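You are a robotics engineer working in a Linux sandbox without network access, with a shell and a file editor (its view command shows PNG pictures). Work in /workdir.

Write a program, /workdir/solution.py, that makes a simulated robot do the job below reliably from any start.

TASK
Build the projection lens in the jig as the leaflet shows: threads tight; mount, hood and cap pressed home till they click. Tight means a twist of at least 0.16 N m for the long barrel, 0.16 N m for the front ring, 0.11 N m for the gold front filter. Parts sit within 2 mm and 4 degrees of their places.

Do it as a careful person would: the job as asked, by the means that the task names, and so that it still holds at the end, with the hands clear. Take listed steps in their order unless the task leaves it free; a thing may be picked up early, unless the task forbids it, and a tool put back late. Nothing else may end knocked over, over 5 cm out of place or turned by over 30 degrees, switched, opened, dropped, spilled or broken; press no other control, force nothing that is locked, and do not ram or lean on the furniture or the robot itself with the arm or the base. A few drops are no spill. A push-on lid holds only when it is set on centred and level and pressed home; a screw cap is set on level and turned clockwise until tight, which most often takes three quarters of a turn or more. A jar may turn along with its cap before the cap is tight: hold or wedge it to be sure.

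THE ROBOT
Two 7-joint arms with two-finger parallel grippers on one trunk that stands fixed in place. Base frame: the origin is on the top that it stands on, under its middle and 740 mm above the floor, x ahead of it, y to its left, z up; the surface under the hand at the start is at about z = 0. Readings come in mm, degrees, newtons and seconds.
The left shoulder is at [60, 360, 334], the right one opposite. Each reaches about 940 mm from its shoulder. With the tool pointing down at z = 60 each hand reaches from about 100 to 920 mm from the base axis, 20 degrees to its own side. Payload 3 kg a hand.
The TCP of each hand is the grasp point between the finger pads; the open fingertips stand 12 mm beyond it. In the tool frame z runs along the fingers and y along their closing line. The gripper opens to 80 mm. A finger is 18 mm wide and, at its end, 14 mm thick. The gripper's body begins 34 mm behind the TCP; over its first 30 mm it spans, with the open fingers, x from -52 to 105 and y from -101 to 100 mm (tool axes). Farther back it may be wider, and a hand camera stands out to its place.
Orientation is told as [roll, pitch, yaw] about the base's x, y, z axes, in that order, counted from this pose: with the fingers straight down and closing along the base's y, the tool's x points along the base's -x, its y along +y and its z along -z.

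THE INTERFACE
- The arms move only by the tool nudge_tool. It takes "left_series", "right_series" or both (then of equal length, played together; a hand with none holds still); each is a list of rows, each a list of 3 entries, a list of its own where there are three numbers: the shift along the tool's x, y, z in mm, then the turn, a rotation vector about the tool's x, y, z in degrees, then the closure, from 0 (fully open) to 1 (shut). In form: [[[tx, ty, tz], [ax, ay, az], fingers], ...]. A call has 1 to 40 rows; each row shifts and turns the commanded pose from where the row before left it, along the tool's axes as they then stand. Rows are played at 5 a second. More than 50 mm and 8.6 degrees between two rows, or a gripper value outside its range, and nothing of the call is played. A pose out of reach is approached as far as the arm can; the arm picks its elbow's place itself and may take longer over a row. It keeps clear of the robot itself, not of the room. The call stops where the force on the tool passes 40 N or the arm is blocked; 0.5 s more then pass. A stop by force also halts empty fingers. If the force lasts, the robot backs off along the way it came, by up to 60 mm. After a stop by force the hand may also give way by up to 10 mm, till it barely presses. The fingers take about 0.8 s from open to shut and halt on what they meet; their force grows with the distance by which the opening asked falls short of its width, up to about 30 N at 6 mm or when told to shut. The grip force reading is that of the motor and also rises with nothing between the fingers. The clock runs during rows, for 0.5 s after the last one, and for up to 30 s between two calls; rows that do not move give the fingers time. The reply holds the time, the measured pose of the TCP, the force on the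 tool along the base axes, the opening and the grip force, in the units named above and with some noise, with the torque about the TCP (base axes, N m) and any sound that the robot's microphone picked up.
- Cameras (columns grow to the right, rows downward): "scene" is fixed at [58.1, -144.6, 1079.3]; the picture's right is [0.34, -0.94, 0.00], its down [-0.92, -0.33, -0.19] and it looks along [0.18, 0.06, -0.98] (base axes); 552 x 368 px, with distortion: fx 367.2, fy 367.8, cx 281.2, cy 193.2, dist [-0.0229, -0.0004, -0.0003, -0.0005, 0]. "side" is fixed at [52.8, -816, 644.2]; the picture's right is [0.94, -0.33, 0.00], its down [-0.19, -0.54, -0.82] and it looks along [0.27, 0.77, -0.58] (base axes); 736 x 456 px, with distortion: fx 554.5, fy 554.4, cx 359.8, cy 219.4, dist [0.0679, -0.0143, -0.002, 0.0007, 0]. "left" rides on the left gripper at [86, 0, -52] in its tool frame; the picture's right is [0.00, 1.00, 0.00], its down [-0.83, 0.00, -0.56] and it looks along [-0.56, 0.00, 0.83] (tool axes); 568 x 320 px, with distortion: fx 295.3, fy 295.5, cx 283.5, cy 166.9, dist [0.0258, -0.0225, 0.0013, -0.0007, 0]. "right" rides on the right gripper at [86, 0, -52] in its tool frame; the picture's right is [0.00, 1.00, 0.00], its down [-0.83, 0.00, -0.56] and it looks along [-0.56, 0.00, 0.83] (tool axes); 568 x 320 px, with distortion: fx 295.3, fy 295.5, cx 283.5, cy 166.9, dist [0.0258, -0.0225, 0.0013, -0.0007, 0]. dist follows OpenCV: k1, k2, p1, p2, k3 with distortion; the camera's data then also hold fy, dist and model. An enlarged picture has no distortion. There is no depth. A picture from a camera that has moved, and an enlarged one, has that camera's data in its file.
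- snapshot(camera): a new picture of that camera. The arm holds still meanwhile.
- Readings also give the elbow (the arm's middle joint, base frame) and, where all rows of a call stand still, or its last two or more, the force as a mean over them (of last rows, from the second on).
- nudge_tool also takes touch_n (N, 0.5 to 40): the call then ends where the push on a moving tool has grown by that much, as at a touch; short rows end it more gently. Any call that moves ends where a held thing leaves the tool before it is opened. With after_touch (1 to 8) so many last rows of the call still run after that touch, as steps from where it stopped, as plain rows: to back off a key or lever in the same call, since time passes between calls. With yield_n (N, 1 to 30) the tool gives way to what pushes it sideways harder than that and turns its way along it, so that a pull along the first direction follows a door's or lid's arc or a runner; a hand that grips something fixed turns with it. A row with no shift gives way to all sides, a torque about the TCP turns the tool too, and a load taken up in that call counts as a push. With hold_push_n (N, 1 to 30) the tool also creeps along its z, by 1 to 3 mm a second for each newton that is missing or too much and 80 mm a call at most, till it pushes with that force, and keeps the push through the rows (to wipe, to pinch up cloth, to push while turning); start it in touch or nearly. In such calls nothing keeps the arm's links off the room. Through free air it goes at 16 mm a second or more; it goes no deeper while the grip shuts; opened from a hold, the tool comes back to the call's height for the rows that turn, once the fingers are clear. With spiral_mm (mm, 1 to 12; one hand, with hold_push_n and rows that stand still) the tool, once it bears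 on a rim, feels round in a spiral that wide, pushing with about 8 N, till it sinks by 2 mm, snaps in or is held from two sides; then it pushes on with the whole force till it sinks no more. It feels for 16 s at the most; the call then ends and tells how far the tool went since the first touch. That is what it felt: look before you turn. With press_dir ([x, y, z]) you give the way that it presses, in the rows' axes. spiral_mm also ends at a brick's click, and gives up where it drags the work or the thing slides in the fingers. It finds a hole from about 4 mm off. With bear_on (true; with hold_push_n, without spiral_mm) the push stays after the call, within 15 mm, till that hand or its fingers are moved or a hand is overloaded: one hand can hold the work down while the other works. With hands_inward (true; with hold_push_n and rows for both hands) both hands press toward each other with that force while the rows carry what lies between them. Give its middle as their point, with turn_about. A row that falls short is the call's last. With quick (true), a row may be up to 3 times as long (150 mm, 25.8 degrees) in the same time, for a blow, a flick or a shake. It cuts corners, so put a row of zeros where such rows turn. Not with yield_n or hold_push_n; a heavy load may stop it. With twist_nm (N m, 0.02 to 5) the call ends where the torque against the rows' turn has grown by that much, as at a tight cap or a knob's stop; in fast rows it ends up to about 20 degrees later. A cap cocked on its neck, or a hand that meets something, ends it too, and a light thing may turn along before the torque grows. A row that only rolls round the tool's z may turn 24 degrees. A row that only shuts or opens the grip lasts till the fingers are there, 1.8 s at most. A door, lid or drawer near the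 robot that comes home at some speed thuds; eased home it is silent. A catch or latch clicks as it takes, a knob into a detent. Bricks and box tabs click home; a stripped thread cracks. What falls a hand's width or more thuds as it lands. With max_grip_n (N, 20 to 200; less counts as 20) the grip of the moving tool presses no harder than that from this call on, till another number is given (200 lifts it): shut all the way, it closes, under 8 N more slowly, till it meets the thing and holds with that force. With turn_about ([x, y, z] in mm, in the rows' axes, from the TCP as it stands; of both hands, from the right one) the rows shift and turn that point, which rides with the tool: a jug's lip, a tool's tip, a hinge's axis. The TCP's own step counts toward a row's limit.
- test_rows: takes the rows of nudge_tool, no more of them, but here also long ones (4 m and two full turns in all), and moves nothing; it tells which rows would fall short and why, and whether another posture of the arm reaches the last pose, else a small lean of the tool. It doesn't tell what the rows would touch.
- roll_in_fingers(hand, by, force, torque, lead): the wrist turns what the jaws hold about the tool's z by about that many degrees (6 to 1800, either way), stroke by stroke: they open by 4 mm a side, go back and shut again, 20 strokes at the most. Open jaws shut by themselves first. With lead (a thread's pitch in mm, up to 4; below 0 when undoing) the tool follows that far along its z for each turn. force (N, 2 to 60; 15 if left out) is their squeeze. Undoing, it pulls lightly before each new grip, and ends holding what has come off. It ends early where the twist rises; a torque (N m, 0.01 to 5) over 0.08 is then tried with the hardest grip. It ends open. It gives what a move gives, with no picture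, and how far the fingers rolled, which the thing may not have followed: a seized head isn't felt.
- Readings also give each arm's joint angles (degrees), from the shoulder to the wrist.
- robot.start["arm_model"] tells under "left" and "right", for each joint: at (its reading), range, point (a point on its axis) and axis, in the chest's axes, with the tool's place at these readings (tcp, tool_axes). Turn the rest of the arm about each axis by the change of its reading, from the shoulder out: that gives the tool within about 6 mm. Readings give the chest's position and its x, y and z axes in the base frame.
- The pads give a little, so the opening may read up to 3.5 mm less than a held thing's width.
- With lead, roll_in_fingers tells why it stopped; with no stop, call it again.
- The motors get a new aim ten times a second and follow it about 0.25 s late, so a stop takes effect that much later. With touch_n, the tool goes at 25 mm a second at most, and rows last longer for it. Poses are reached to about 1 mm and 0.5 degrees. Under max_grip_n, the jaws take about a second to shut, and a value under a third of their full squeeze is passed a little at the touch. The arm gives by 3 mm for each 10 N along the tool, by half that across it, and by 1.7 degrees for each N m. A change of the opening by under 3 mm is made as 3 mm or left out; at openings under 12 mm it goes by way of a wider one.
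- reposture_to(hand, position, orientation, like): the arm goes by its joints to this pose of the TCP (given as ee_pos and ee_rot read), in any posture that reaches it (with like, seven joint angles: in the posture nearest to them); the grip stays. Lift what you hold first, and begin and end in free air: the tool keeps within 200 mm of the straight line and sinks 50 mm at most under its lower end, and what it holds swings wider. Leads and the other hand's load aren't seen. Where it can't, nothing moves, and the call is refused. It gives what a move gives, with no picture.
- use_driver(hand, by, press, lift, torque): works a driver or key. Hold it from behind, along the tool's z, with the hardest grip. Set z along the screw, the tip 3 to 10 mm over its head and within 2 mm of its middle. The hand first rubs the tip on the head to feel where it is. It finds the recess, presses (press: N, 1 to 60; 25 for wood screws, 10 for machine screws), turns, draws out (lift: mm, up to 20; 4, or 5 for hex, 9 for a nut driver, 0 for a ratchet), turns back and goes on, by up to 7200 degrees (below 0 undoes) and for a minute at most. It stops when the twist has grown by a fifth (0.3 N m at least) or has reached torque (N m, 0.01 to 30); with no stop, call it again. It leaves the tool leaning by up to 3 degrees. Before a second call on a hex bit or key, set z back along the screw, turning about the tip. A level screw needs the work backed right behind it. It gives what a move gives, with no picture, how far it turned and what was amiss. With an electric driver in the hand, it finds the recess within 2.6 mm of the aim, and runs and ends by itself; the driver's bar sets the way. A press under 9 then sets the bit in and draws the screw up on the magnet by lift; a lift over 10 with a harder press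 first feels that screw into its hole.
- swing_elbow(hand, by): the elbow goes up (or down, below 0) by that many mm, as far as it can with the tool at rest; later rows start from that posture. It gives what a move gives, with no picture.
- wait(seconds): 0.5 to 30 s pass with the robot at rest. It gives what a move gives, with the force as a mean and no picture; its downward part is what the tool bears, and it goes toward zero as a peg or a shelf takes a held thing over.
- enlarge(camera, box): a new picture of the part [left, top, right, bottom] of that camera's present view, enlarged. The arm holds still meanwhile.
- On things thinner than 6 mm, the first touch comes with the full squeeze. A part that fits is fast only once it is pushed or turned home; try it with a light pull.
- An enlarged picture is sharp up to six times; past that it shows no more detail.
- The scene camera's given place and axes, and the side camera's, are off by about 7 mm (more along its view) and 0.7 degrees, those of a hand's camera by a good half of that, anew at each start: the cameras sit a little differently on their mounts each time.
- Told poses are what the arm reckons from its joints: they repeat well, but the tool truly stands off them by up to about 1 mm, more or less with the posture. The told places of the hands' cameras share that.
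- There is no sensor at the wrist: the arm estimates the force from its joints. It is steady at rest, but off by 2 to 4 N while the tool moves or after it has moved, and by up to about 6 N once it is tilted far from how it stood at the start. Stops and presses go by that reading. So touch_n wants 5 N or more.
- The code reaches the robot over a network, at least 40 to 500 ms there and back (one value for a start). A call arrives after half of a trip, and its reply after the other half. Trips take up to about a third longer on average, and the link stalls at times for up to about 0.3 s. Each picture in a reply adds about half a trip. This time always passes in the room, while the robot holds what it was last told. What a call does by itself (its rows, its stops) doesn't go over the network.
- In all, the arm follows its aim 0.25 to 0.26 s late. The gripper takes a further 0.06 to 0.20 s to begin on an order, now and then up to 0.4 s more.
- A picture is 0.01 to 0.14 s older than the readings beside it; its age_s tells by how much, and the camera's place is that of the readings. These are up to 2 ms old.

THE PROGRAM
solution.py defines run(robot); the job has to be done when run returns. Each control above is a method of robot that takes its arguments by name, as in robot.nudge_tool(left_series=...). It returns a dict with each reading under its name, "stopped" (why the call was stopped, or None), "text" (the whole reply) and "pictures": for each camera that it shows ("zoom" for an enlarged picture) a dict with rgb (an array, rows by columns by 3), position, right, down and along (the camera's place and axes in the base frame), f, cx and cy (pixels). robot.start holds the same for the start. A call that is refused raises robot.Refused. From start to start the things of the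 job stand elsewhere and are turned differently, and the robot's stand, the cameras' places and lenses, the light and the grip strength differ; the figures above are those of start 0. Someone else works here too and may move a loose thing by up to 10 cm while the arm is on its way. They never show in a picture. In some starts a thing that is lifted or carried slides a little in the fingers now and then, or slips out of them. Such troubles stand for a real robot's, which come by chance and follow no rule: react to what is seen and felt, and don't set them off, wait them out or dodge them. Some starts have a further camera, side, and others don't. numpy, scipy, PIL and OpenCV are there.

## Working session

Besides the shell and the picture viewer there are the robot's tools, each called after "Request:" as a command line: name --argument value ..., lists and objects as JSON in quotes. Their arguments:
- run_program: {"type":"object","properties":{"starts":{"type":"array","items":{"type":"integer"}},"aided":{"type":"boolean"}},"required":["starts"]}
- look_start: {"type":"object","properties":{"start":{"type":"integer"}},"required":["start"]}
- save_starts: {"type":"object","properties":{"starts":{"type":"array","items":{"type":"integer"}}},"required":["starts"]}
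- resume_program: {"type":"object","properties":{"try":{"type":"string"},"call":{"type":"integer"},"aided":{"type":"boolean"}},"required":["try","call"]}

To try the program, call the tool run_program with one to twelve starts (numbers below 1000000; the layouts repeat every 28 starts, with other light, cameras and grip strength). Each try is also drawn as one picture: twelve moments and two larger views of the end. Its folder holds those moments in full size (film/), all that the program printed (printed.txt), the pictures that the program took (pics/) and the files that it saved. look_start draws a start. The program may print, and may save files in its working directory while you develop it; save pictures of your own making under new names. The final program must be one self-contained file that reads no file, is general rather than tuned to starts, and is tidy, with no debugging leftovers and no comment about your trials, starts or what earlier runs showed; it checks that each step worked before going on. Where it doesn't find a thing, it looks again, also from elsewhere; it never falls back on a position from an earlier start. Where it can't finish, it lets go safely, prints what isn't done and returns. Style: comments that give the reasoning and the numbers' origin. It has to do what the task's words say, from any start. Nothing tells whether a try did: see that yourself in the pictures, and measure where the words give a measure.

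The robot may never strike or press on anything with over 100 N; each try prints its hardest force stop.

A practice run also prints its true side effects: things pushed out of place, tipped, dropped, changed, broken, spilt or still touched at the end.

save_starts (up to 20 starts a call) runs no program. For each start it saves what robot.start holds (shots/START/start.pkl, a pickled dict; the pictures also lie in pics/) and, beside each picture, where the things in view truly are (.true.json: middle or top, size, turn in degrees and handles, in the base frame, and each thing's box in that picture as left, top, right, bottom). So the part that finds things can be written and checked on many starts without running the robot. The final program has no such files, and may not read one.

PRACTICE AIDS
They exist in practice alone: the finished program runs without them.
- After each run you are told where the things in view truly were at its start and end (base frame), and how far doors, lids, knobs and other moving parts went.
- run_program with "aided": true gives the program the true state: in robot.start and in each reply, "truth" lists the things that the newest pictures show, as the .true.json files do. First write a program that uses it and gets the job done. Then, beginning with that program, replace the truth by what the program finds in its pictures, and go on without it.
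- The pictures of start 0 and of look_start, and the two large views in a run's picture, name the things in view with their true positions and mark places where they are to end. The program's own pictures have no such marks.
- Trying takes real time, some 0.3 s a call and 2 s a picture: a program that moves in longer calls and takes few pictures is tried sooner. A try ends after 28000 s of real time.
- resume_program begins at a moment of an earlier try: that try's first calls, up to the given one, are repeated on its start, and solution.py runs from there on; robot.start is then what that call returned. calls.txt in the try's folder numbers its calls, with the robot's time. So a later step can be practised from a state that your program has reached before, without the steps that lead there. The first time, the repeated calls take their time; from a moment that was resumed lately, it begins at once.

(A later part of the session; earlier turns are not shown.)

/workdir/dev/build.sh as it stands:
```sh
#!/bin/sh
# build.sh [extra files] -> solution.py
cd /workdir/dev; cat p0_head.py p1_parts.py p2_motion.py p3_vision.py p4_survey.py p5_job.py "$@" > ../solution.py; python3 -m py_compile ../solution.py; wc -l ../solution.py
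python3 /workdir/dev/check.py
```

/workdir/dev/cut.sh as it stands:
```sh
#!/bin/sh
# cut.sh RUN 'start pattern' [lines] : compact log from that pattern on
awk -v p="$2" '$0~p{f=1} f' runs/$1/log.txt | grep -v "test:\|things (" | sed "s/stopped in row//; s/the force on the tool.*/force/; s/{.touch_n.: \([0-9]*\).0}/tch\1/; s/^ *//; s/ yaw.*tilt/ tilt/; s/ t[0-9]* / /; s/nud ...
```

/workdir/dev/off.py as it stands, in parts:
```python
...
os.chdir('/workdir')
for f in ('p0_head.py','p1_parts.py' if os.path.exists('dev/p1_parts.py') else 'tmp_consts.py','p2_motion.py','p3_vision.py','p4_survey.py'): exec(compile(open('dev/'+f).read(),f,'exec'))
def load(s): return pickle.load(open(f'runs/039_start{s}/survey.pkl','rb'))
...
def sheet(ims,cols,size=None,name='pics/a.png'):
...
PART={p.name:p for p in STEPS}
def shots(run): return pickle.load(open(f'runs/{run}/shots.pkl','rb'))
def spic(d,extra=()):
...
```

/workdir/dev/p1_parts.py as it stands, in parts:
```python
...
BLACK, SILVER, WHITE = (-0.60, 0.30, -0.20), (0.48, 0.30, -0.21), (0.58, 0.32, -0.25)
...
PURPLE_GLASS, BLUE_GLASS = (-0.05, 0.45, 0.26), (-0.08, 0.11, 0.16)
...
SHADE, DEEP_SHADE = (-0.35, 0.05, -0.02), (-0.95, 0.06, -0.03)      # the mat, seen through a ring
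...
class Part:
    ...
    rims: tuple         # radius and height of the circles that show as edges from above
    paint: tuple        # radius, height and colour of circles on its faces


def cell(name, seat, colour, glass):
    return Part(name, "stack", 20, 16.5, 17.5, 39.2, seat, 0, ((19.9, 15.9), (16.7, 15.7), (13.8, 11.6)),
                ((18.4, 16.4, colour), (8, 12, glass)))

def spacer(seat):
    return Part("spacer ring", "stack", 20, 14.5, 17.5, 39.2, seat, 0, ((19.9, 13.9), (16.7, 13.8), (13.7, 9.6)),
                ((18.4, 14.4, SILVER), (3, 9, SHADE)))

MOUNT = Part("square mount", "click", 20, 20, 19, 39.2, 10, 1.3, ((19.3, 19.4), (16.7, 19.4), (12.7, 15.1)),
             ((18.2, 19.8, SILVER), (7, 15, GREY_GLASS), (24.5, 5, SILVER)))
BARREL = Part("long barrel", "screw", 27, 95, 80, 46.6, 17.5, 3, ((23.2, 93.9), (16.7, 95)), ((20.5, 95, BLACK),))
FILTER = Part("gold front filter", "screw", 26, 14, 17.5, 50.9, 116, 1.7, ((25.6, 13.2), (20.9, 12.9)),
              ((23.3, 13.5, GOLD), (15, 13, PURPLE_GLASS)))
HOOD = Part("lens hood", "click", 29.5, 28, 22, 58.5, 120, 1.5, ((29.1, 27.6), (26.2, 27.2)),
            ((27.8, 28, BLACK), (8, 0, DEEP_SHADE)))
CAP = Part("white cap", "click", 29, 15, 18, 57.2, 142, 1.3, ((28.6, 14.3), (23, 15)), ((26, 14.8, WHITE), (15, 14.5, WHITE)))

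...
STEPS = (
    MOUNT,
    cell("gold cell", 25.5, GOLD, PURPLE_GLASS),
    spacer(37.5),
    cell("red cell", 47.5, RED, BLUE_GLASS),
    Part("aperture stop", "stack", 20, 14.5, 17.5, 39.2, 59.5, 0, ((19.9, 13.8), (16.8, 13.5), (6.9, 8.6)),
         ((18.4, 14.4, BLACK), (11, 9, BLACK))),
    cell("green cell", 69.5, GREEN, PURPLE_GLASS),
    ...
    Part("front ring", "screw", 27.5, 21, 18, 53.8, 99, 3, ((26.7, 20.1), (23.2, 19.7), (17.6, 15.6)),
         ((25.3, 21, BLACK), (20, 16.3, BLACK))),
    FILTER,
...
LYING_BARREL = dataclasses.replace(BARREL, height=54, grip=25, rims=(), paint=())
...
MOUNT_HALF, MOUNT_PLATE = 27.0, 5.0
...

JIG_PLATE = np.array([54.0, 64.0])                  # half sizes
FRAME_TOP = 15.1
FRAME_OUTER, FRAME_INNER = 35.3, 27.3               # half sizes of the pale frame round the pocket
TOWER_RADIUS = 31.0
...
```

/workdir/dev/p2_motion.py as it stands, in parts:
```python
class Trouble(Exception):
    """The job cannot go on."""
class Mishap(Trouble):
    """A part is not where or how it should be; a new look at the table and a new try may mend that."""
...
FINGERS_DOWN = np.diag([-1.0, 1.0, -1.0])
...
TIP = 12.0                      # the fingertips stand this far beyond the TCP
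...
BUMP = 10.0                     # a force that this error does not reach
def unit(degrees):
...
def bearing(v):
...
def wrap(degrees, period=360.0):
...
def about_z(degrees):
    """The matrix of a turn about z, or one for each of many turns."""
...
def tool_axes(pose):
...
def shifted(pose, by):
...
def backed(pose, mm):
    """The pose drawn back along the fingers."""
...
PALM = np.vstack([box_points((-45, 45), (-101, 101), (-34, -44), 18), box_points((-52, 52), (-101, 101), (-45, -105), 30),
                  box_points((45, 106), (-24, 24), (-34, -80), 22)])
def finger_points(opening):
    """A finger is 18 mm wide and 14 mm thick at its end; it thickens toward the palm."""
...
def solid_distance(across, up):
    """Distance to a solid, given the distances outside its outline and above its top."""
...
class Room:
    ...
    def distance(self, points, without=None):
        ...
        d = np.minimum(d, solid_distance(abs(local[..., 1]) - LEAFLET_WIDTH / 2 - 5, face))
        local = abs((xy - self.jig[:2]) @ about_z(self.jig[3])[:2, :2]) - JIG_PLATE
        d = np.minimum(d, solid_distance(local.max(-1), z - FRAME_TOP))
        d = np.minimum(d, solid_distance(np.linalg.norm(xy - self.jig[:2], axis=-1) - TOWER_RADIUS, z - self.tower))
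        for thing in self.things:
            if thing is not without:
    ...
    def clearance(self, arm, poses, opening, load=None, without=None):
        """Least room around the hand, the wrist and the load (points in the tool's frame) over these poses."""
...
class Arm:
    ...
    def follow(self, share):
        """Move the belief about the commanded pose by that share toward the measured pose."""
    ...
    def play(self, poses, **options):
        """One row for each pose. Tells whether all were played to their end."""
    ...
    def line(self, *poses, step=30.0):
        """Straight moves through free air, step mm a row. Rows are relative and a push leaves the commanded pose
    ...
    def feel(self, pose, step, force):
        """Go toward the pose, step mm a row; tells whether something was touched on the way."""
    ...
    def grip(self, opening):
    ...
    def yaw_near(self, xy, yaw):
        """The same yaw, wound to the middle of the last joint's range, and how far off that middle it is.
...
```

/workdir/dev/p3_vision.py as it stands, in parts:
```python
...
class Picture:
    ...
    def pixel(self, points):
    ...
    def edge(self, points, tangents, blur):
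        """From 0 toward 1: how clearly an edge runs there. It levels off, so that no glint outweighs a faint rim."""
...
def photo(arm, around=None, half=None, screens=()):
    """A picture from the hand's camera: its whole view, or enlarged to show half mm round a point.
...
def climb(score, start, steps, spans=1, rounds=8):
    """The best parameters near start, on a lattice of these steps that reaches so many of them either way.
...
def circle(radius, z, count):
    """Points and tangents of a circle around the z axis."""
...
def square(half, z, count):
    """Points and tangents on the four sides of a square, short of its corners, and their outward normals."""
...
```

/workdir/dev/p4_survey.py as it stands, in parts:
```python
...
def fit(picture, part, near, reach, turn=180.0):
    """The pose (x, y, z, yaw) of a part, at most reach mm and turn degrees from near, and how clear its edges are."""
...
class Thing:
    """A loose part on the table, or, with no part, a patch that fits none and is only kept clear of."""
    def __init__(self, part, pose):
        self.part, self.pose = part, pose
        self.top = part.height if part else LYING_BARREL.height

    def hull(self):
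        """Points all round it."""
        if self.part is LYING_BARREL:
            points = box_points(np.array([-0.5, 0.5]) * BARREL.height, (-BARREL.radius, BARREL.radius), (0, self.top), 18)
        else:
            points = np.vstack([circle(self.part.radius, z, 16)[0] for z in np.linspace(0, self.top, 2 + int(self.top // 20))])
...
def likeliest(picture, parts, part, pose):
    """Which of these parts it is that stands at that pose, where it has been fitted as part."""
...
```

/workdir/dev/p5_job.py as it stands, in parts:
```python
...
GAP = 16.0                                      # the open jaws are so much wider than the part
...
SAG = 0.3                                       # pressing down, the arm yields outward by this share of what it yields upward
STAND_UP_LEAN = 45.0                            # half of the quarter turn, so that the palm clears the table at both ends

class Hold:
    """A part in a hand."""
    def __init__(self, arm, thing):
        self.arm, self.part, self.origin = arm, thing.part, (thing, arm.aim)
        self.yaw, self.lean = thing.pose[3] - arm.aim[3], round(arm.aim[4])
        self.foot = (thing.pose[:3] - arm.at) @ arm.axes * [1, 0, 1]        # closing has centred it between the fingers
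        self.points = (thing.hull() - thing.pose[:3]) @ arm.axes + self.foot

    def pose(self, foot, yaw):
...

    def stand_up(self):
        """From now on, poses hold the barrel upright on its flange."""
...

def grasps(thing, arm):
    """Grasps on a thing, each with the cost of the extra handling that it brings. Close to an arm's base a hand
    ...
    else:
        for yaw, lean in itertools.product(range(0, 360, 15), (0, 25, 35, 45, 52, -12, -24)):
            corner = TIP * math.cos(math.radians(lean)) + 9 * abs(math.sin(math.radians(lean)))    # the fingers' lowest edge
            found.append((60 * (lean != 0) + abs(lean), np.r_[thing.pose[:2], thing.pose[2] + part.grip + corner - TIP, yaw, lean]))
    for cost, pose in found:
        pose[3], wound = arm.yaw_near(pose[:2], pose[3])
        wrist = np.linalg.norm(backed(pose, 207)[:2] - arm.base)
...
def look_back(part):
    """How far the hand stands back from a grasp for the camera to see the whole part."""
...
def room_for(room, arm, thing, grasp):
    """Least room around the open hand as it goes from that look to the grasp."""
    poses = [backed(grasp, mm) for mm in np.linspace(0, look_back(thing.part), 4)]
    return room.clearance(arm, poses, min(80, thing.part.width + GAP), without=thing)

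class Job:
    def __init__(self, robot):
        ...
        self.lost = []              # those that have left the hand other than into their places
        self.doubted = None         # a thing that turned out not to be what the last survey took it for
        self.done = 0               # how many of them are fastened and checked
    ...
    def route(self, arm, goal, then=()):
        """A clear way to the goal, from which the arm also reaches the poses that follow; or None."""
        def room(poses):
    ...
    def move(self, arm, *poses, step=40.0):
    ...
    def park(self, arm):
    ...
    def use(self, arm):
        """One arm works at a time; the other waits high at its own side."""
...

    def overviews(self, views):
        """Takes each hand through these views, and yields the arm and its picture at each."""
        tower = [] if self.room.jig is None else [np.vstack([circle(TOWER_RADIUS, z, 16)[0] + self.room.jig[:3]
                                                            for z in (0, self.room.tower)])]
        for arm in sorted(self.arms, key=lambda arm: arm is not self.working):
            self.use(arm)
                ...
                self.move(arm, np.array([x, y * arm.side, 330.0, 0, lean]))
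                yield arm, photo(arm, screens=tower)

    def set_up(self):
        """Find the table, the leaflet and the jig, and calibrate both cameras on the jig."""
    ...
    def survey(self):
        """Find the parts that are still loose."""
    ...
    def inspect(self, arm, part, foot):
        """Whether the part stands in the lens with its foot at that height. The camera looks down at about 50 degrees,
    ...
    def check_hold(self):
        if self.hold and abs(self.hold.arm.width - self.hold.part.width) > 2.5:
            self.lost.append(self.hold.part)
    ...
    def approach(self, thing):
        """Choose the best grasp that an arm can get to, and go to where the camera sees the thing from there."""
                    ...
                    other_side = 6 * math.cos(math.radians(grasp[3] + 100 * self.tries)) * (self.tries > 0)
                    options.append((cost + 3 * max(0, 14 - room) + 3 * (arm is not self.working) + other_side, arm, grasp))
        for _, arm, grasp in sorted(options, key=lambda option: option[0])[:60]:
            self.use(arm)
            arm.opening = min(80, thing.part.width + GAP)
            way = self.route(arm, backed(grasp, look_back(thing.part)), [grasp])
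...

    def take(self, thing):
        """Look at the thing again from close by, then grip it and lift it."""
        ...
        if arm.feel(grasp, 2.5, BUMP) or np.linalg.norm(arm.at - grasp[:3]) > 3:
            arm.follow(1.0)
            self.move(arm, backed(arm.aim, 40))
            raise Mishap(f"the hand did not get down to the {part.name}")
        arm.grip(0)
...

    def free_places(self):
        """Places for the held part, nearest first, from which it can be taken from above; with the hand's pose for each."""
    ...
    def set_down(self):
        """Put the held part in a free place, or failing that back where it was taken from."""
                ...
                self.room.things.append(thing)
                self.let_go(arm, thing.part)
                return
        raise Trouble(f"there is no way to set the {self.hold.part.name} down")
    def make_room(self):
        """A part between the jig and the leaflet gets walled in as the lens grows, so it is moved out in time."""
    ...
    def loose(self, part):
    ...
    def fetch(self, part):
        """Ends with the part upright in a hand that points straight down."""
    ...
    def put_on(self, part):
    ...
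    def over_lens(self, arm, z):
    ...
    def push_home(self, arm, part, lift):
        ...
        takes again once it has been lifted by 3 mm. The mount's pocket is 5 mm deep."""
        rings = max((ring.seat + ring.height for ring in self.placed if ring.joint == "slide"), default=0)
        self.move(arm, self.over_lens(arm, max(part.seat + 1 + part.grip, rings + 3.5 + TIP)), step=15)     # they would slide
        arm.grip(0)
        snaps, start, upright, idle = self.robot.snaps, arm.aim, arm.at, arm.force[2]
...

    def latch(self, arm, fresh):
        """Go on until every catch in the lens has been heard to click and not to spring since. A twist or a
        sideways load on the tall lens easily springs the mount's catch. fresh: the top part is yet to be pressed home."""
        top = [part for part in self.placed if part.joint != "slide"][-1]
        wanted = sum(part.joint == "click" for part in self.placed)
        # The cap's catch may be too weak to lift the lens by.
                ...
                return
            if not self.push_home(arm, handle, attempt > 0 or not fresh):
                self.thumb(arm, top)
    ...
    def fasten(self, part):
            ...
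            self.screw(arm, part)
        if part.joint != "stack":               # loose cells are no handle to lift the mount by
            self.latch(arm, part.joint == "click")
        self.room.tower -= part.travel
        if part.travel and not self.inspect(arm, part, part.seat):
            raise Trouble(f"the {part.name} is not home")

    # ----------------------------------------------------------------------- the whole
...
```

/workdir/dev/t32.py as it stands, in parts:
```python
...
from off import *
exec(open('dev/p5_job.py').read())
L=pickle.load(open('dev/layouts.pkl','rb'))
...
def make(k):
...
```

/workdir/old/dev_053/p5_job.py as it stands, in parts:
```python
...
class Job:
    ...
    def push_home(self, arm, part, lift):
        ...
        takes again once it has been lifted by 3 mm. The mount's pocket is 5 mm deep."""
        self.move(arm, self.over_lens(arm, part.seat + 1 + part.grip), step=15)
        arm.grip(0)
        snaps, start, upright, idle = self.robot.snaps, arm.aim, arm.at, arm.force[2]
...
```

```bash
cd /workdir; ls runs/054_start170/pics/*zoom.png | sed -n '10,26p' | xargs -n1 basename | tr '\n' ' '; python3 - <<'E'
exec(open('dev/off.py').read())
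fs=sorted(glob.glob('runs/054_start170/pics/*zoom.png'),key=lambda f:int(os.path.basename(f).split('_')[0]))
ims=[cv2.imread(f)[...,::-1] for f in (fs[11],fs[20])]
print(ims[0].shape)
S=shots('054_start170'); 
J=np.array([390,-20,10.])
best=[]
for s in S[-70:]:
    if s['tag']=='survey' and s['around'] is None:
        p=spic(s); q=p.pixel(np.array([354,53,14.]))
        if (q>50).all() and (q<p.size-50).all():
            x,y=map(int,q); best.append(cv2.resize(p.rgb[max(0,y-70):y+70,max(0,x-124):x+124],ims[0].shape[1::-1]))
print(len(best))
sheet(ims+best[:2],2,(512,288))
E
```

```text
033_zoom.png 037_zoom.png 040_zoom.png 044_zoom.png 047_zoom.png 051_zoom.png 054_zoom.png 061_zoom.png 065_zoom.png 069_zoom.png 072_zoom.png 076_zoom.png 079_zoom.png 083_zoom.png 086_zoom.png 092_zoom.png 093_zoom.png (319, 568, 3)
4
```

View /workdir/pics/a.png

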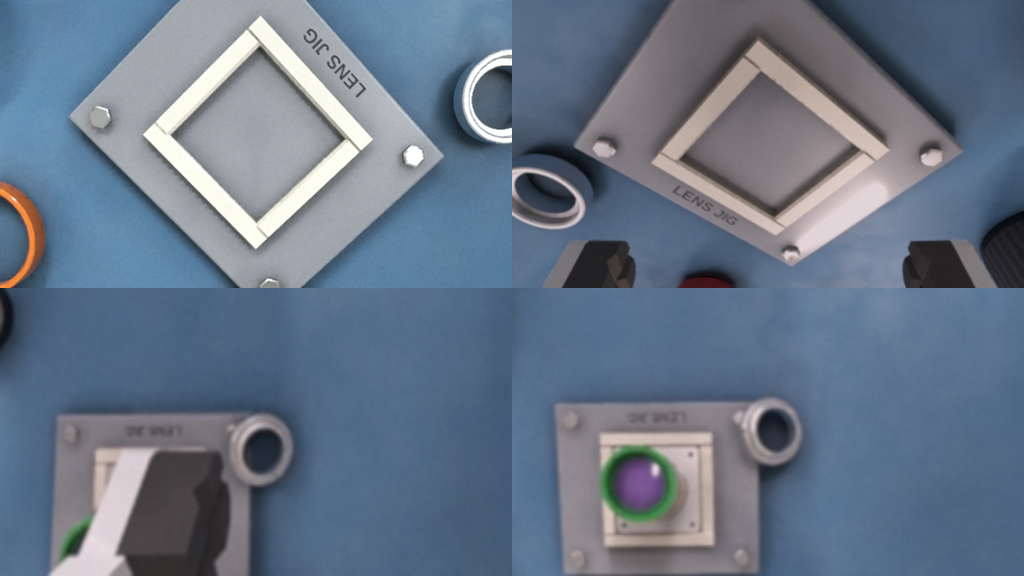

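```bash
cd /workdir
python3 - <<'E'
import re
def sub(f,a,b,n=1):
    s=open(f).read(); assert s.count(a)>=1,(f,a); assert n!=1 or s.count(a)==1,(f,a,s.count(a)); open(f,'w').write(s.replace(a,b))
J='dev/p5_job.py'
# 1. latch only with a fastened part as the handle
sub(J,'''        rings = max((ring.seat + ring.height for ring in self.placed if ring.joint == "slide"), default=0)
        self.move(arm, self.over_lens(arm, max(part.seat + 1 + part.grip, rings + 3.5 + TIP)), step=15)     # they would slide
''','''        self.move(arm, self.over_lens(arm, part.seat + 1 + part.grip), step=15)
''')
sub(J,'''    def latch(self, arm, fresh):
        """Go on until every catch in the lens has been heard to click and not to spring since. A twist or a
        sideways load on the tall lens easily springs the mount's catch. fresh: the top part is yet to be pressed home."""
        top = [part for part in self.placed if part.joint != "slide"][-1]
''','''    def latch(self, arm, top):
        """Go on until every catch in the lens has been heard to click and not to spring since. A twist or a
        sideways load on the tall lens easily springs the mount's catch."""
''')
sub(J,"attempt > 0 or not fresh):",'attempt > 0 or top.joint != "click"):')
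sub(J,'''        if part.joint != "stack":               # loose cells are no handle to lift the mount by
            self.latch(arm, part.joint == "click")
        self.room.tower -= part.travel
        if part.travel and not self.inspect(arm, part, part.seat):
            raise Trouble(f"the {part.name} is not home")
''','''        if part.joint in ("screw", "click"):    # loose cells and rings are no handle to lift the mount by
            self.latch(arm, part)
            self.room.tower = part.seat + part.height
            if not self.inspect(arm, part, part.seat):
                raise Trouble(f"the {part.name} is not home")
''')
# 2. grasps that were missed
sub(J,'''        self.doubted = None         # a thing''','''        self.missed = []            # each arm and grasp that it did not get down to
        self.doubted = None         # a thing''')
sub(J,'''                    options.append((cost + 3 * max(0, 14 - room)''','''                    cost += 50 * sum(other is arm and np.linalg.norm((pose - grasp) * [1, 1, 3, 0.1, 2]) < 12 for other, pose in self.missed)
                    options.append((cost + 3 * max(0, 14 - room)''')
sub(J,'''            arm.follow(1.0)
            self.move(arm, backed(arm.aim, 40))
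''','''            self.missed.append((arm, grasp))
            arm.follow(1.0)
            self.move(arm, backed(arm.aim, 40))
''')
E
grep -n "room.tower" dev/p5_job.py; dev/cut.sh 054_start193 '> put_on orange' 200 140 | grep "approach\|!!" | cut -c1-170
```

```text
130:                                                            for z in (0, self.room.tower)])]
190:        place, top = arm.jig[:3] + [0, 0, foot], max(self.room.tower, foot + part.height)
204:                self.room.tower, self.drift = top, 0.6 * off * (part.joint == "stack")
337:        axis, rest, top = arm.jig[:2], arm.jig[2] + part.seat + part.travel, arm.jig[2] + max(self.room.tower, FRAME_TOP)
384:        self.move(arm, raised(arm.aim, arm.jig[2] + max(self.room.tower, FRAME_TOP) + hold.part.grip + 25), step=8)
389:            self.travel(arm, np.r_[arm.jig[:2], self.room.tower + part.height + 40, arm.yaw_near(arm.jig[:2], 0)[0], 0])
490:            self.room.tower = part.seat + part.height
> approach <orange trim ring [143.7 -59.1 0.0 0.0]>
< approach (R [143.7 -59.1 14.0 120.0 0.0])
!! short time_s: 763.7 left_ee_pos: [498.9 479.7 350.3] left_ee_rot: [-0.1 0.0 0.1] left_ft_force: [0.1 1.7 0.6] left_torque: [-0.39 0.03 0.
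!! take the hand did not get down to the orange trim ring
!! put_on the hand did not get down to the orange trim ring
> approach <orange trim ring [143.2 -59.0 0.0 0.0]>
< approach (R [143.2 -59.0 14.0 120.0 0.0])
!! short time_s: 813.0 left_ee_pos: [499.2 480.1 349.0] left_ee_rot: [0.1 0.2 -0.1] left_ft_force: [-0.2 0.7 0.8] left_torque: [-0.22 0.01 0
!! take the hand did not get down to the orange trim ring
!! put_on the hand did not get down to the orange trim ring
> approach <orange trim ring [143.3 -59.1 0.0 0.0]>
< approach (R [143.3 -59.1 14.0 15.0 0.0])
!! short time_s: 862.5 left_ee_pos: [500.8 479.9 350.2] left_ee_rot: [0.0 0.1 0.0] left_ft_force: [0.4 0.1 0.3] left_torque: [-0.26 0.26 -0.
!! take the hand did not get down to the orange trim ring
!! put_on the hand did not get down to the orange trim ring
> approach <orange trim ring [143.7 -59.7 0.0 0.0]>
< approach (L [143.7 -59.7 14.0 -120.0 0.0])
> approach <focus ring [499.7 -399.7 0.0 0.0]>
< approach (R [499.7 -399.7 38.0 45.0 0.0])
!! forced pop
> approach <front ring [521.5 -243.7 0.0 0.0]>
< approach (R [521.5 -243.7 18.0 60.0 0.0])
> approach <gold front filter [205.8 -309.3 0.0 0.0]>
< approach (R [205.8 -309.3 20.5 30.0 35.0])
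```

```bash
cd /workdir; cat > dev/edit.py <<'E'
def sub(f,a,b):
    f='/workdir/dev/'+f; s=open(f).read(); assert s.count(a)==1,(f,a,s.count(a)); open(f,'w').write(s.replace(a,b))
P,M,V,S,J='p1_parts.py','p2_motion.py','p3_vision.py','p4_survey.py','p5_job.py'
E
python3 - <<'E'
exec(open('dev/edit.py').read())
sub(J,'''cost += 50 * sum(other is arm and np.linalg.norm((pose - grasp) * [1, 1, 3, 0.1, 2]) < 12 for other, pose in self.missed)''',
 '''cost += 80 * sum(other is arm and pose[4] == grasp[4] and math.dist(pose[:3], grasp[:3]) < 4 for other, pose in self.missed)''')
# undersides (first guesses, to be measured)
sub(P,'''    paint: tuple        # radius, height and colour of circles on its faces
''','''    paint: tuple        # radius, height and colour of circles on its faces
    under: tuple = ()   # its rims from below, the widest first; none if it is alike either way up
''')
sub(P,'''((18.4, 16.4, colour), (8, 12, glass)))''','''((18.4, 16.4, colour), (8, 12, glass)), SPIGOT)''')
sub(P,'''((18.4, 14.4, SILVER), (3, 9, SHADE)))''','''((18.4, 14.4, SILVER), (3, 9, SHADE)), SPIGOT)''')
sub(P,'''def cell(name''','''SPIGOT = ((19.9, 4.8), (16.0, 0.3), (13.8, 0.3))


def cell(name''')
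sub(P,'''(24.5, 5, SILVER)))''','''(24.5, 5, SILVER)), ((27, 0), (12.7, 0)))''')
sub(P,'''((20.5, 95, BLACK),))''','''((20.5, 95, BLACK),), ((27, 0), (20.5, 0)))''')
sub(P,'''(15, 13, PURPLE_GLASS)))''','''(15, 13, PURPLE_GLASS)), ((25.6, 4.3), (22.7, 0.3), (20.9, 0.3)))''')
sub(P,'''((26, 14.8, WHITE), (15, 14.5, WHITE)))''','''((26, 14.8, WHITE), (15, 14.5, WHITE)),
           ((28.6, 6.3), (25.7, 0.3)))''')
sub(P,'''(11, 9, BLACK))),''','''(11, 9, BLACK)), SPIGOT),''')
sub(P,'''(20, 16.3, BLACK))),''','''(20, 16.3, BLACK)), ((26.7, 0.5), (23.7, 0.3))),''')
sub(P,'''JIG_PLATE = np.array([54.0, 64.0])                  # half sizes
FRAME_TOP = 15.1
''','''JIG_PLATE = np.array([54.0, 64.0])                  # half sizes
PLATE_TOP, FRAME_TOP = 10.0, 15.1
''')
sub(M,'''        local = abs((xy - self.jig[:2]) @ about_z(self.jig[3])[:2, :2]) - JIG_PLATE
        d = np.minimum(d, solid_distance(local.max(-1), z - FRAME_TOP))
''','''        local = abs((xy - self.jig[:2]) @ about_z(self.jig[3])[:2, :2])
        d = np.minimum(d, solid_distance((local - JIG_PLATE).max(-1), z - PLATE_TOP))
        d = np.minimum(d, solid_distance(local.max(-1) - FRAME_OUTER, z - FRAME_TOP))
''')
sub(S,'''        self.top = part.height if part else LYING_BARREL.height

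''','''        self.top = part.height if part else LYING_BARREL.height

    def width(self, grasp):
        """What the jaws should read in that grasp."""
        return self.part.width

''')
open('dev/p4b_stray.py','w').write('''

# --------------------------------------------------------------------------- parts that have fallen

def part_axes(poses):
    """The axes of a stray part. Its pose is that of its middle, and ends with a lean like a hand's."""
    return tool_axes(poses) @ FINGERS_DOWN


class Stray(Thing):
    """A part that lies anyhow: on the jig, against something, on its side or on its head."""

    def __init__(self, part, pose):
        self.part, self.pose = part, pose
        self.top = self.hull()[:, 2].max()

    def hull(self):
        return Thing(self.part, np.array([0, 0, -self.part.height / 2, 0])).hull() @ part_axes(self.pose).T + self.pose[:3]

    def outside(self, xy):
        return np.linalg.norm(xy - self.pose[:2], axis=-1) - np.linalg.norm(self.hull()[:, :2] - self.pose[:2], axis=1).max()

    def end(self, grasp):
        """The end that faces the hand: the middle of its widest rim, the way out along its axis, and what the jaws read."""
        part, axis = self.part, part_axes(self.pose)[:, 2]
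        if axis @ tool_axes(grasp)[:, 2] < 0:
            return self.pose[:3] + axis * part.height / 2, axis, part.width
        radius, z = part.under[0] if part.under else (part.radius, 0)
        return self.pose[:3] + axis * (z - part.height / 2), -axis, 2 * radius - 0.7 if radius > part.rims[0][0] + 2 else part.width

    def width(self, grasp):
        return self.end(grasp)[2]

    def tilts(self, yaw):
        """Its tilt about the closing line of a hand with that yaw, and across it. The jaws square the second one up."""
        x, y, z = part_axes(self.pose)[:, 2] @ about_z(yaw)
        return math.degrees(math.atan2(x, z)), math.degrees(math.asin(y))


def landing(part, tilt):
    """How far from upright a part ends that is let go at that tilt. Under 45 degrees it settles on its foot and near
    90 it stays on its side. Else it had best lie flat on its head than topple."""
    tilt = abs(wrap(tilt, 360 if part.under else 180))
    return tilt if tilt < 45 else 90 + abs(tilt - 90) if abs(tilt - 90) < 17 else 360 - tilt
''')
sub(J,'''        self.yaw, self.lean = thing.pose[3] - arm.aim[3], round(arm.aim[4])
        self.foot = (thing.pose[:3] - arm.at) @ arm.axes * [1, 0, 1]        # closing has centred it between the fingers
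        self.points = (thing.hull() - thing.pose[:3]) @ arm.axes + self.foot
''','''        self.yaw, self.lean, self.width = thing.pose[3] - arm.aim[3], round(arm.aim[4]), arm.width
        self.foot = (thing.pose[:3] - arm.at) @ arm.axes * [1, 0, 1]        # closing has centred it between the fingers
        if isinstance(thing, Stray):
            thing = Stray(thing.part, np.r_[thing.pose[:3], arm.aim[3], thing.tilts(arm.aim[3])[0]])
        self.points = (thing.hull() - thing.pose[:3]) @ arm.axes + self.foot
        if isinstance(thing, Stray):
            self.turn_up(thing.pose[4])
''')
sub(J,'''    def stand_up(self):''','''    def turn_up(self, tilt):
        """From now on, poses hold a stray part as near upright as the table lets the hand lean."""
        def lowest(points, lean):
            return (points @ tool_axes([0, 0, 0, 0, lean])[2]).min()
        hand = np.vstack([PALM, finger_points(self.width)])
        leans = [lean for lean in range(-38, 53, 2) if lowest(hand, lean) > lowest(self.points, lean) + 2]
        self.lean = min(leans or [self.lean], key=lambda lean: landing(self.part, tilt + lean - self.lean))
        axes = tool_axes([0, 0, 0, 0, self.lean])
        self.foot = np.r_[(axes @ self.foot)[:2], lowest(self.points, self.lean)] @ axes

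    def stand_up(self):''')
sub(J,'''    else:
        for yaw, lean in itertools.product(range(0, 360, 15), (0, 25, 35, 45, 52, -12, -24)):
            corner = TIP * math.cos(math.radians(lean)) + 9 * abs(math.sin(math.radians(lean)))    # the fingers' lowest edge
            found.append((60 * (lean != 0) + abs(lean), np.r_[thing.pose[:2], thing.pose[2] + part.grip + corner - TIP, yaw, lean]))
''','''    elif isinstance(thing, Stray):
        for turn, lean, beyond in itertools.product(range(0, 360, 15), LEANS + (-33,), (0, 3, 6)):
            yaw = thing.pose[3] + turn
            (tilt, across), (rim, out, width) = thing.tilts(yaw), thing.end([0, 0, 0, yaw, lean])
            pose = np.r_[rim + beyond * out, yaw, lean]
            plate = part is MOUNT and width != part.width
            if abs(across) < 25 and pose[2] > fingers_drop(lean) + 1.5 and not (plate and turn % 90):
                ending = min(landing(part, tilt + new - lean) for new in range(-28, 53, 4))
                found.append((ending + abs(across) + 2 * beyond + 0.1 * abs(lean), pose))
    else:
        for yaw, lean in itertools.product(range(0, 360, 15), LEANS):
            height = thing.pose[2] + part.grip - TIP + fingers_drop(lean)
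            found.append((60 * (lean != 0) + abs(lean), np.r_[thing.pose[:2], height, yaw, lean]))
''')
sub(J,'''def grasps(thing, arm):''','''def fingers_drop(lean):
    """How far the fingers' lowest edge lies under the TCP."""
    return TIP * math.cos(math.radians(lean)) + 9 * abs(math.sin(math.radians(lean)))


def grasps(thing, arm):''')
sub(J,'''STAND_UP_LEAN = 45.0 ''','''LEANS = (0, 25, 35, 45, 52, -12, -24)           # beyond these the palm or the camera meets the table
STAND_UP_LEAN = 45.0 ''')
sub(J,'''min(80, thing.part.width + GAP), without=thing)''','''min(80, thing.width(grasp) + GAP), without=thing)''')
sub(J,'''            arm.opening = min(80, thing.part.width + GAP)''','''            arm.opening = min(80, thing.width(grasp) + GAP)''')
sub(J,'''abs(self.hold.arm.width - self.hold.part.width) > 2.5:''','''abs(self.hold.arm.width - self.hold.width) > 2.5:''')
s=open('dev/'+J).read()
a=s.index('    def take(self, thing):'); b=s.index('    def free_places(self):')
s=s[:a]+'''    def look_again(self, arm, thing, grasp):
        """The grasp as a look at the thing from close by corrects it."""
        part, before = thing.part, np.r_[thing.pose[:2], arm.jig[2], thing.pose[3]]
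        picture = photo(arm, before[:3] + [0, 0, part.grip], 60 if part is LYING_BARREL else 1.7 * part.radius)
        pose, score = fit(picture, part, before, 10, 8)
        if score < 0.4:
            raise Mishap(f"the {part.name} is not where it was seen")
        if likeliest(picture, STEPS[len(self.placed):], part, pose).name != part.name:
            self.doubted = thing
            raise Mishap(f"what was taken for the {part.name} looks like another part from close by")
        turn = pose[3] - before[3] if part is LYING_BARREL else 0
        grasp = np.r_[pose[:3] + about_z(turn) @ (grasp[:3] - thing.pose[:3]), grasp[3] + turn, grasp[4]]
        thing.pose = pose
        return grasp

    def take(self, thing):
        """Grip the thing and lift it."""
        (arm, grasp), part, stray = self.approach(thing), thing.part, isinstance(thing, Stray)
        if not stray:                           # that one has just been seen from all sides
            grasp = self.look_again(arm, thing, grasp)
        self.move(arm, backed(grasp, look_back(part) - 12))
        if arm.feel(grasp, 2.5, BUMP) or np.linalg.norm(arm.at - grasp[:3]) > 3:
            self.missed.append((arm, grasp))
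            arm.follow(1.0)
            self.move(arm, backed(arm.aim, 40))
            raise Mishap(f"the hand did not get down to the {part.name}")
        arm.grip(0)
        if abs(arm.width - thing.width(grasp)) > (3 if stray else 1.5):
            width, self.doubted = arm.width, thing
            self.let_go(arm, part, thing.width(grasp))
            raise Mishap(f"the jaws closed to {width} mm, which is not the {part.name}")
        self.room.things.remove(thing)
        self.hold = Hold(arm, thing)
        self.move(arm, shifted(arm.aim, [0, 0, 30]), step=15)

    def let_go(self, arm, part, width):
        self.hold = None
        arm.grip(width + GAP)
        self.move(arm, backed(arm.aim, look_back(part)), step=20)

'''+s[b:]
open('dev/'+J,'w').write(s)
sub(J,"self.let_go(arm, thing.part)\n","self.let_go(arm, thing.part, self.hold.width)\n")
sub(J,'''    def overviews(self, views):
        """Takes each hand through these views, and yields the arm and its picture at each."""
        tower = [] if self.room.jig is None else [np.vstack([circle(TOWER_RADIUS, z, 16)[0] + self.room.jig[:3]
                                                            for z in (0, self.room.tower)])]
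''','''    def screens(self):
        """The lens, as a solid that hides what lies behind it."""
        if not self.placed:
            return []
        radius = max(part.radius for part in self.placed) + 2
        return [np.vstack([circle(radius, z, 16)[0] + self.room.jig[:3] for z in (FRAME_TOP, self.room.tower)])]

    def overviews(self, views):
        """Takes each hand through these views, and yields the arm and its picture at each."""
''')
sub(J,"yield arm, photo(arm, screens=tower)\n",'''yield arm, photo(arm, screens=self.screens())

    def views_of(self, place, half):
        """Pictures of half mm round a place, from as many sides as a hand gets to."""
        pictures = []
        for lean, arm in itertools.product((0, 30), sorted(self.arms, key=lambda arm: abs(math.dist(arm.base, place[:2]) - 480))):
            self.use(arm)
            arm.opening = 80.0
            for turn in (-75, 15, 105, 185):
                poses = (backed(np.r_[place, bearing(place[:2] - arm.base) - arm.side * turn, lean], 1.6 * half + more) for more in range(0, 150, 25))
                pose = next((pose for pose in poses if self.room.clearance(arm, pose, 80) > 15), None)
                way = pose is not None and self.route(arm, pose)
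                if way and arm.line(*way, step=40):
                    pictures.append(photo(arm, place, half, self.screens()))
            if len(pictures) > 2:
                break
        return pictures
''')
E
sed -i 's/p4_survey.py p5_job.py/p4_survey.py p4b_stray.py p5_job.py/' dev/build.sh; sed -i "s/'p4_survey.py'): exec/'p4_survey.py','p4b_stray.py'): exec/" dev/off.py; dev/build.sh; cat dev/t32.py | head -30
```

```text
1459 ../solution.py
undefined set() set() unused ['run', 'views_of']
import sys,copy; sys.path.insert(0,'/workdir/dev')
from off import *
exec(open('dev/p5_job.py').read())
L=pickle.load(open('dev/layouts.pkl','rb'))
NAMES={'gold lens cell':'gold cell','red lens cell':'red cell','green lens cell':'green cell','blue lens cell':'blue cell','ribbed focus ring':'focus ring','square lens mount':'square mount','white lens cap':'white cap'}
st=pickle.load(open('shots/0/start.pkl','rb'))
class R: start=st
def make(k):
    job=Job(R()); table,leaf,jig,things=L[k]
    job.room.table,job.room.leaflet,job.room.jig=table,leaf,np.r_[np.round(jig[:2]/10)*10,0,0]
    for a in job.arms: a.jig=job.room.jig
    for t in things:
        n=NAMES.get(t['name'],t['name']); part=LYING_BARREL if n=='long barrel' else PART[n]
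        job.room.things.append(Thing(part,np.r_[t['centre'][:2],0,t['yaw']]))
    return job
if __name__=='__main__':
  for k in sorted(L):
    job=make(k); room=job.room; out=[]
    for th in room.things:
        turn=max(i for i,s in enumerate(STEPS) if s.name==th.part.name)
        later=copy.copy(room); later.tower=max([0]+[s.seat+s.height for s in STEPS[:turn]])
        later.things=[t for t in room.things if t.part.name in [s.name for s in STEPS[turn:]]]
        def best(r):
            job.room=r; v=[job.room_for(a,th,g) for a in job.arms for c,g in grasps(th,a)]; job.room=room
            return max(v),sum(x>2 for x in v)
        b=best(later)
        if b[0]<12: out.append(f'{th.part.name} {th.pose[:2]} later {b[0]:.1f}/{b[1]} now %.1f/%d'%best(room))
    print(k,out)
```

```bash
cd /workdir; cat > dev/x_d1.py <<'E'


# ---- collection of fallen parts (development only)
def v1_outline(part, eye, count=48):
    under = part.under or tuple((r, part.height - z) for r, z in part.rims)
    facing, far = (part.rims, under) if eye[2] > part.height / 2 else (under, part.rims)
    shapes = [circle(radius, z, count) for radius, z in facing if not (part is MOUNT and radius == MOUNT_HALF)]
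    if part is MOUNT:
        shapes.append(square(MOUNT_HALF, MOUNT_PLATE * (facing is part.rims), count // 3)[:2])
    else:
        points, tangents = circle(*far[0], count)
        near = points[:, :2] @ eye[:2] > far[0][0] ** 2
        shapes.append((points[near], tangents[near]))
    points, tangents = map(np.vstack, zip(*shapes))
    return points - [0, 0, part.height / 2], tangents
def v1_score(pictures, part, pose, blur):
    outs = [v1_outline(part, (p.place - pose[:3]) @ part_axes(pose) + [0, 0, part.height / 2]) for p in pictures]
    def score(poses):
        A = part_axes(poses).transpose(0, 2, 1)
        return np.mean([p.edge(pts @ A + poses[:, None, :3], tg @ A, blur).mean(1) for p, (pts, tg) in zip(pictures, outs)], 0)
    return score
def seeded(pictures, part, t, yaws=range(0, 360, 10)):
    c = [np.r_[t['centre'], y, t['tilt']].astype(float) for y in yaws]
    pose = max(c, key=lambda q: v1_score(pictures, part, q, 2.0)(q[None])[0])
    pose, s = climb(v1_score(pictures, part, pose, 1.5), pose, (0.5, 0.5, 0, 3, 0))
    return pose, s
TN = {'gold cell': 'gold lens cell', 'red cell': 'red lens cell', 'green cell': 'green lens cell', 'blue cell': 'blue lens cell',
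      'focus ring': 'ribbed focus ring', 'square mount': 'square lens mount', 'white cap': 'white lens cap'}
def truth_of(job, part, near):
    ts = [t for t in job.robot.robot.r.snapshot(camera='scene').get('truth', []) + (STATE['truth'] or []) if t['name'] == TN.get(part.name, part.name)]
    fresh = [t for t in job.robot.robot.r.snapshot(camera='scene').get('truth', []) if t['name'] == TN.get(part.name, part.name)]
    ts = fresh or ts
    ts = [t for t in ts if np.linalg.norm(np.array(t['centre'][:2]) - job.room.jig[:2]) > 4] or ts
    return min(ts, key=lambda t: np.linalg.norm(np.array(t['centre'][:2]) - near[:2])) if ts else None
CASES = []
def document(job, part, near, wide=False):
    """views + truth + seeded pose"""
    case = dict(part=part.name, placed=len(job.placed), tower=job.room.tower, jig=job.room.jig, screens=job.screens())
    def shots_of(place, half):
        STATE['stage'] = 'stray'; n = len(SHOTS); pics = job.views_of(place, half); return pics, SHOTS[n:]
    if wide:
        _, case['wide'] = shots_of(job.room.jig[:3] + [0, 0, 15], 110)
    job.park(job.working) if truth_of(job, part, near) is None else None
    t = truth_of(job, part, near)
    if t is None: log('!! no truth', part); return None
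    pics, case['close'] = shots_of(np.array(t['centre'], float) + RNG.uniform(-5, 5, 3), 55)
    ts = [u for s in case['close'] for u in s['truth'] or [] if u['name'] == t['name']]
    if ts: t = min(ts[::-1], key=lambda u: np.linalg.norm(np.array(u['centre']) - t['centre']))
    case['truth'] = t
    if not pics: log('!! no views'); return None
    pose, s = seeded(pics, part, t); case['pose'] = pose; CASES.append(case)
    log('!! CASE', part, t['centre'], 'tilt', t['tilt'], 'off jig', np.array(t['centre'][:2]) - job.room.jig[:2], 'seeded', pose, s, 'views', len(pics))
    return Stray(part, pose)
def forget(job, near):
    job.room.things = [t for t in job.room.things if np.linalg.norm(t.pose[:2] - near[:2]) > 1]
_landing = landing
def stroke(job, stray, down):
    global landing
    landing = (lambda part, tilt: _landing(MOUNT, 180 - tilt)) if down else _landing
    job.room.things.append(stray)
    try:
        job.take(stray); log('!! stroke from lean', job.hold.arm.aim[4], 'to', job.hold.lean, 'w', job.hold.width)
        job.set_down()
    finally:
        landing = _landing
        if stray in job.room.things: job.room.things.remove(stray)
    last = job.room.things[-1]
    new = document(job, stray.part, last.pose)
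    job.room.things.remove(last)
    return new
def settle(job, stray, down=False):
    for _ in range(4):
        if stray is None: return None
        tilt = abs(wrap(stray.pose[4], 360 if stray.part.under or down else 180))
        low = stray.hull()[:, 2].min() < 2
        if low and abs(tilt - 180 * down) < 3: break
        try: stray = stroke(job, stray, down)
        except Mishap as e:
            log('!! stroke failed', e)
            if job.hold: job.set_down()
            stray = document(job, stray.part, stray.pose)
    return stray
def as_thing(job, stray):
    if stray is not None:
        flat = abs(wrap(stray.pose[4], 360 if stray.part.under else 180)) < 3 and stray.hull()[:, 2].min() < 2
        job.room.things.append(Thing(stray.part, np.r_[stray.pose[:2], 0, stray.pose[3]]) if flat else stray)
        log('!! RESULT', stray.part, 'upright' if flat else 'NOT upright', stray.pose)
_build = Job.build
def build(self):
    global RNG, STEPS
    RNG = np.random.default_rng(int(abs(self.robot.start['left_ee_pos'][0] * 10 + self.robot.start['right_ee_pos'][1] * 1000)))
    k = int(RNG.choice([0, 1, 2, 3, 5, 7, 9, 10])); log('!! k', k)
    self.set_up(); self.survey()
    kinds = [p for p in {p.name: p for p in STEPS}.values() if p is not BARREL]
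    weights = np.array([0.4 if 'cell' in p.name else 1 if p.under else 0.5 for p in kinds])
    for i in RNG.choice(len(kinds), 2, replace=False, p=weights / weights.sum()):
        part = kinds[i]
        if not self.loose(part): continue
        thing = self.loose(part)[0]; self.room.things.remove(thing)
        log('!! FLIP', part)
        stray = document(self, part, thing.pose)
        stray = settle(self, stray, down=True)
        as_thing(self, settle(self, stray))
    for part in STEPS[:k]:
        for self.tries in range(3):
            try:
                if self.hold: self.set_down()
                self.make_room(); self.put_on(part); self.placed.append(part); self.fasten(part); break
            except Mishap as e: self.survey()
        else: return
    self.tries = 0
    for part in [p for p in STEPS[k:] if p is not BARREL][:4]:
        try:
            self.fetch(part); hold, arm = self.hold, self.hold.arm
            xy = self.room.jig[:2] + RNG.uniform(45 if k else 15, 70) * unit(RNG.uniform(0, 360))
            pose = hold.pose(np.r_[xy, max(60, self.room.tower + 15)], arm.yaw_near(xy, 0)[0]); pose[4] = RNG.choice([0, 0, 20, 50])
            self.travel(arm, pose); self.hold = None; arm.grip(80); arm.play([arm.aim] * 4)
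            log('!! DROP', part, pose)
            as_thing(self, settle(self, document(self, part, xy, wide=True)))
        except Mishap as e:
            log('!! drop failed', e)
            if self.hold: self.set_down()
            self.survey()
def guarded(self):
    try: build(self)
    finally: pickle.dump(CASES, open('cases.pkl', 'wb'))
Job.build = guarded
INHAND = False
E
dev/build.sh tail.py x_d1.py; cat > /tmp/t.py <<'E'
import sys; sys.path.insert(0,'/workdir/dev')
from t32 import *
job=make(3)
for name,pose in (('gold cell',[400,250,8.2,0,180]),('gold cell',[400,250,20,30,90]),('square mount',[400,250,10,30,180]),('square mount',[400,250,24,30,115]),('white cap',[400,250,7.5,30,180]),('spacer ring',[400,250,7.3,30,180]),('focus ring',[400,250,28,30,90]),('gold front filter',[400,250,7,0,180])):
    s=Stray(PART[name],np.array(pose,float)); arm=job.arms[0]; job.room.things=[]
    t=time.time(); o=sorted([(c,room_for(job.room,arm,s,g),g) for c,g in grasps(s,arm)],key=lambda o:o[0]); o=[x for x in o if x[1]>2]
    c,r,g=o[0]; arm.aim=g; arm.at=g[:3]; arm.axes=tool_axes(g); arm.width=s.width(g); h=Hold(arm,s)
    print(name,pose,len(o),round(c),g.round(1),'w',arm.width,'-> lean',h.lean,h.pose(np.r_[400,250,0],g[3]).round(1),'%.1fs'%(time.time()-t))
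E
python3 /tmp/t.py
```

```text
1680 ../solution.py
undefined {'RNG'} set() unused ['forget']
gold cell [400, 250, 8.2, 0, 180] 178 117 [400.  250.   17.6 -60.   52. ] w 39.2 -> lean -28 [395.3 258.1  22.8 -60.  -28. ] 0.2s
gold cell [400, 250, 20, 30, 90] 120 21 [407.1 254.1  20.   30.   52. ] w 39.2 -> lean -26 [401.5 250.9  20.3  30.  -26. ] 0.1s
square mount [400, 250, 10, 30, 180] 84 105 [400. 250.  20. -60.  52.] w 53.3 -> lean -30 [395.  258.6  27.4 -60.  -30. ] 0.1s
square mount [400, 250, 24, 30, 115] 61 46 [407.8 254.5  19.8  30.   52. ] w 39.2 -> lean -32 [404.5 252.6  31.   30.  -32. ] 0.1s
white cap [400, 250, 7.5, 30, 180] 24 192 [400.  250.   14.7 -60.    0. ] w 57.2 -> lean 0 [400.  250.   14.7 -60.    0. ] 0.1s
spacer ring [400, 250, 7.3, 30, 180] 48 192 [400.  250.   15.8 -60.    0. ] w 39.2 -> lean 0 [400.  250.   15.7 -60.    0. ] 0.1s
focus ring [400, 250, 28, 30, 90] 118 21 [419.1 261.   28.   30.   52. ] w 55.3 -> lean -38 [400. 250.  44.  30. -38.] 0.1s
gold front filter [400, 250, 7, 0, 180] 48 192 [400.  250.   15.7 -60.    0. ] w 50.9 -> lean 0 [400.  250.   15.7 -60.    0. ] 0.1s
```

```bash
cd /workdir; sed -i 's/LEANS + (-33,), (0, 3, 6))/LEANS + (-33,), (0, 2.5, 5, 7.5))/' dev/p5_job.py; dev/build.sh tail.py x_d1.py; python3 /tmp/t.py
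```

```text
1680 ../solution.py
undefined {'RNG'} set() unused ['forget']
gold cell [400, 250, 8.2, 0, 180] 332 115 [400.  250.   16.6 -60.   52. ] w 39.2 -> lean -28 [395.8 257.2  22.6 -60.  -28. ] 0.3s
gold cell [400, 250, 20, 30, 90] 160 21 [407.1 254.1  20.   30.   52. ] w 39.2 -> lean -26 [401.5 250.9  20.3  30.  -26. ] 0.2s
square mount [400, 250, 10, 30, 180] 112 105 [400. 250.  20. -60.  52.] w 53.3 -> lean -30 [395.  258.6  27.4 -60.  -30. ] 0.1s
square mount [400, 250, 24, 30, 115] 82 46 [407.8 254.5  19.8  30.   52. ] w 39.2 -> lean -32 [404.5 252.6  31.   30.  -32. ] 0.1s
white cap [400, 250, 7.5, 30, 180] 138 120 [400.  250.   16.2 -60.   52. ] w 57.2 -> lean -32 [395.7 257.5  30.5 -60.  -32. ] 0.2s
spacer ring [400, 250, 7.3, 30, 180] 178 120 [400.  250.   17.2 -60.   52. ] w 39.2 -> lean -28 [395.1 258.5  22.7 -60.  -28. ] 0.2s
focus ring [400, 250, 28, 30, 90] 158 21 [419.1 261.   28.   30.   52. ] w 55.3 -> lean -38 [400. 250.  44.  30. -38.] 0.2s
gold front filter [400, 250, 7, 0, 180] 178 120 [400.  250.   17.2 -60.   52. ] w 50.9 -> lean -30 [394.9 258.7  28.1 -60.  -30. ] 0.2s
```

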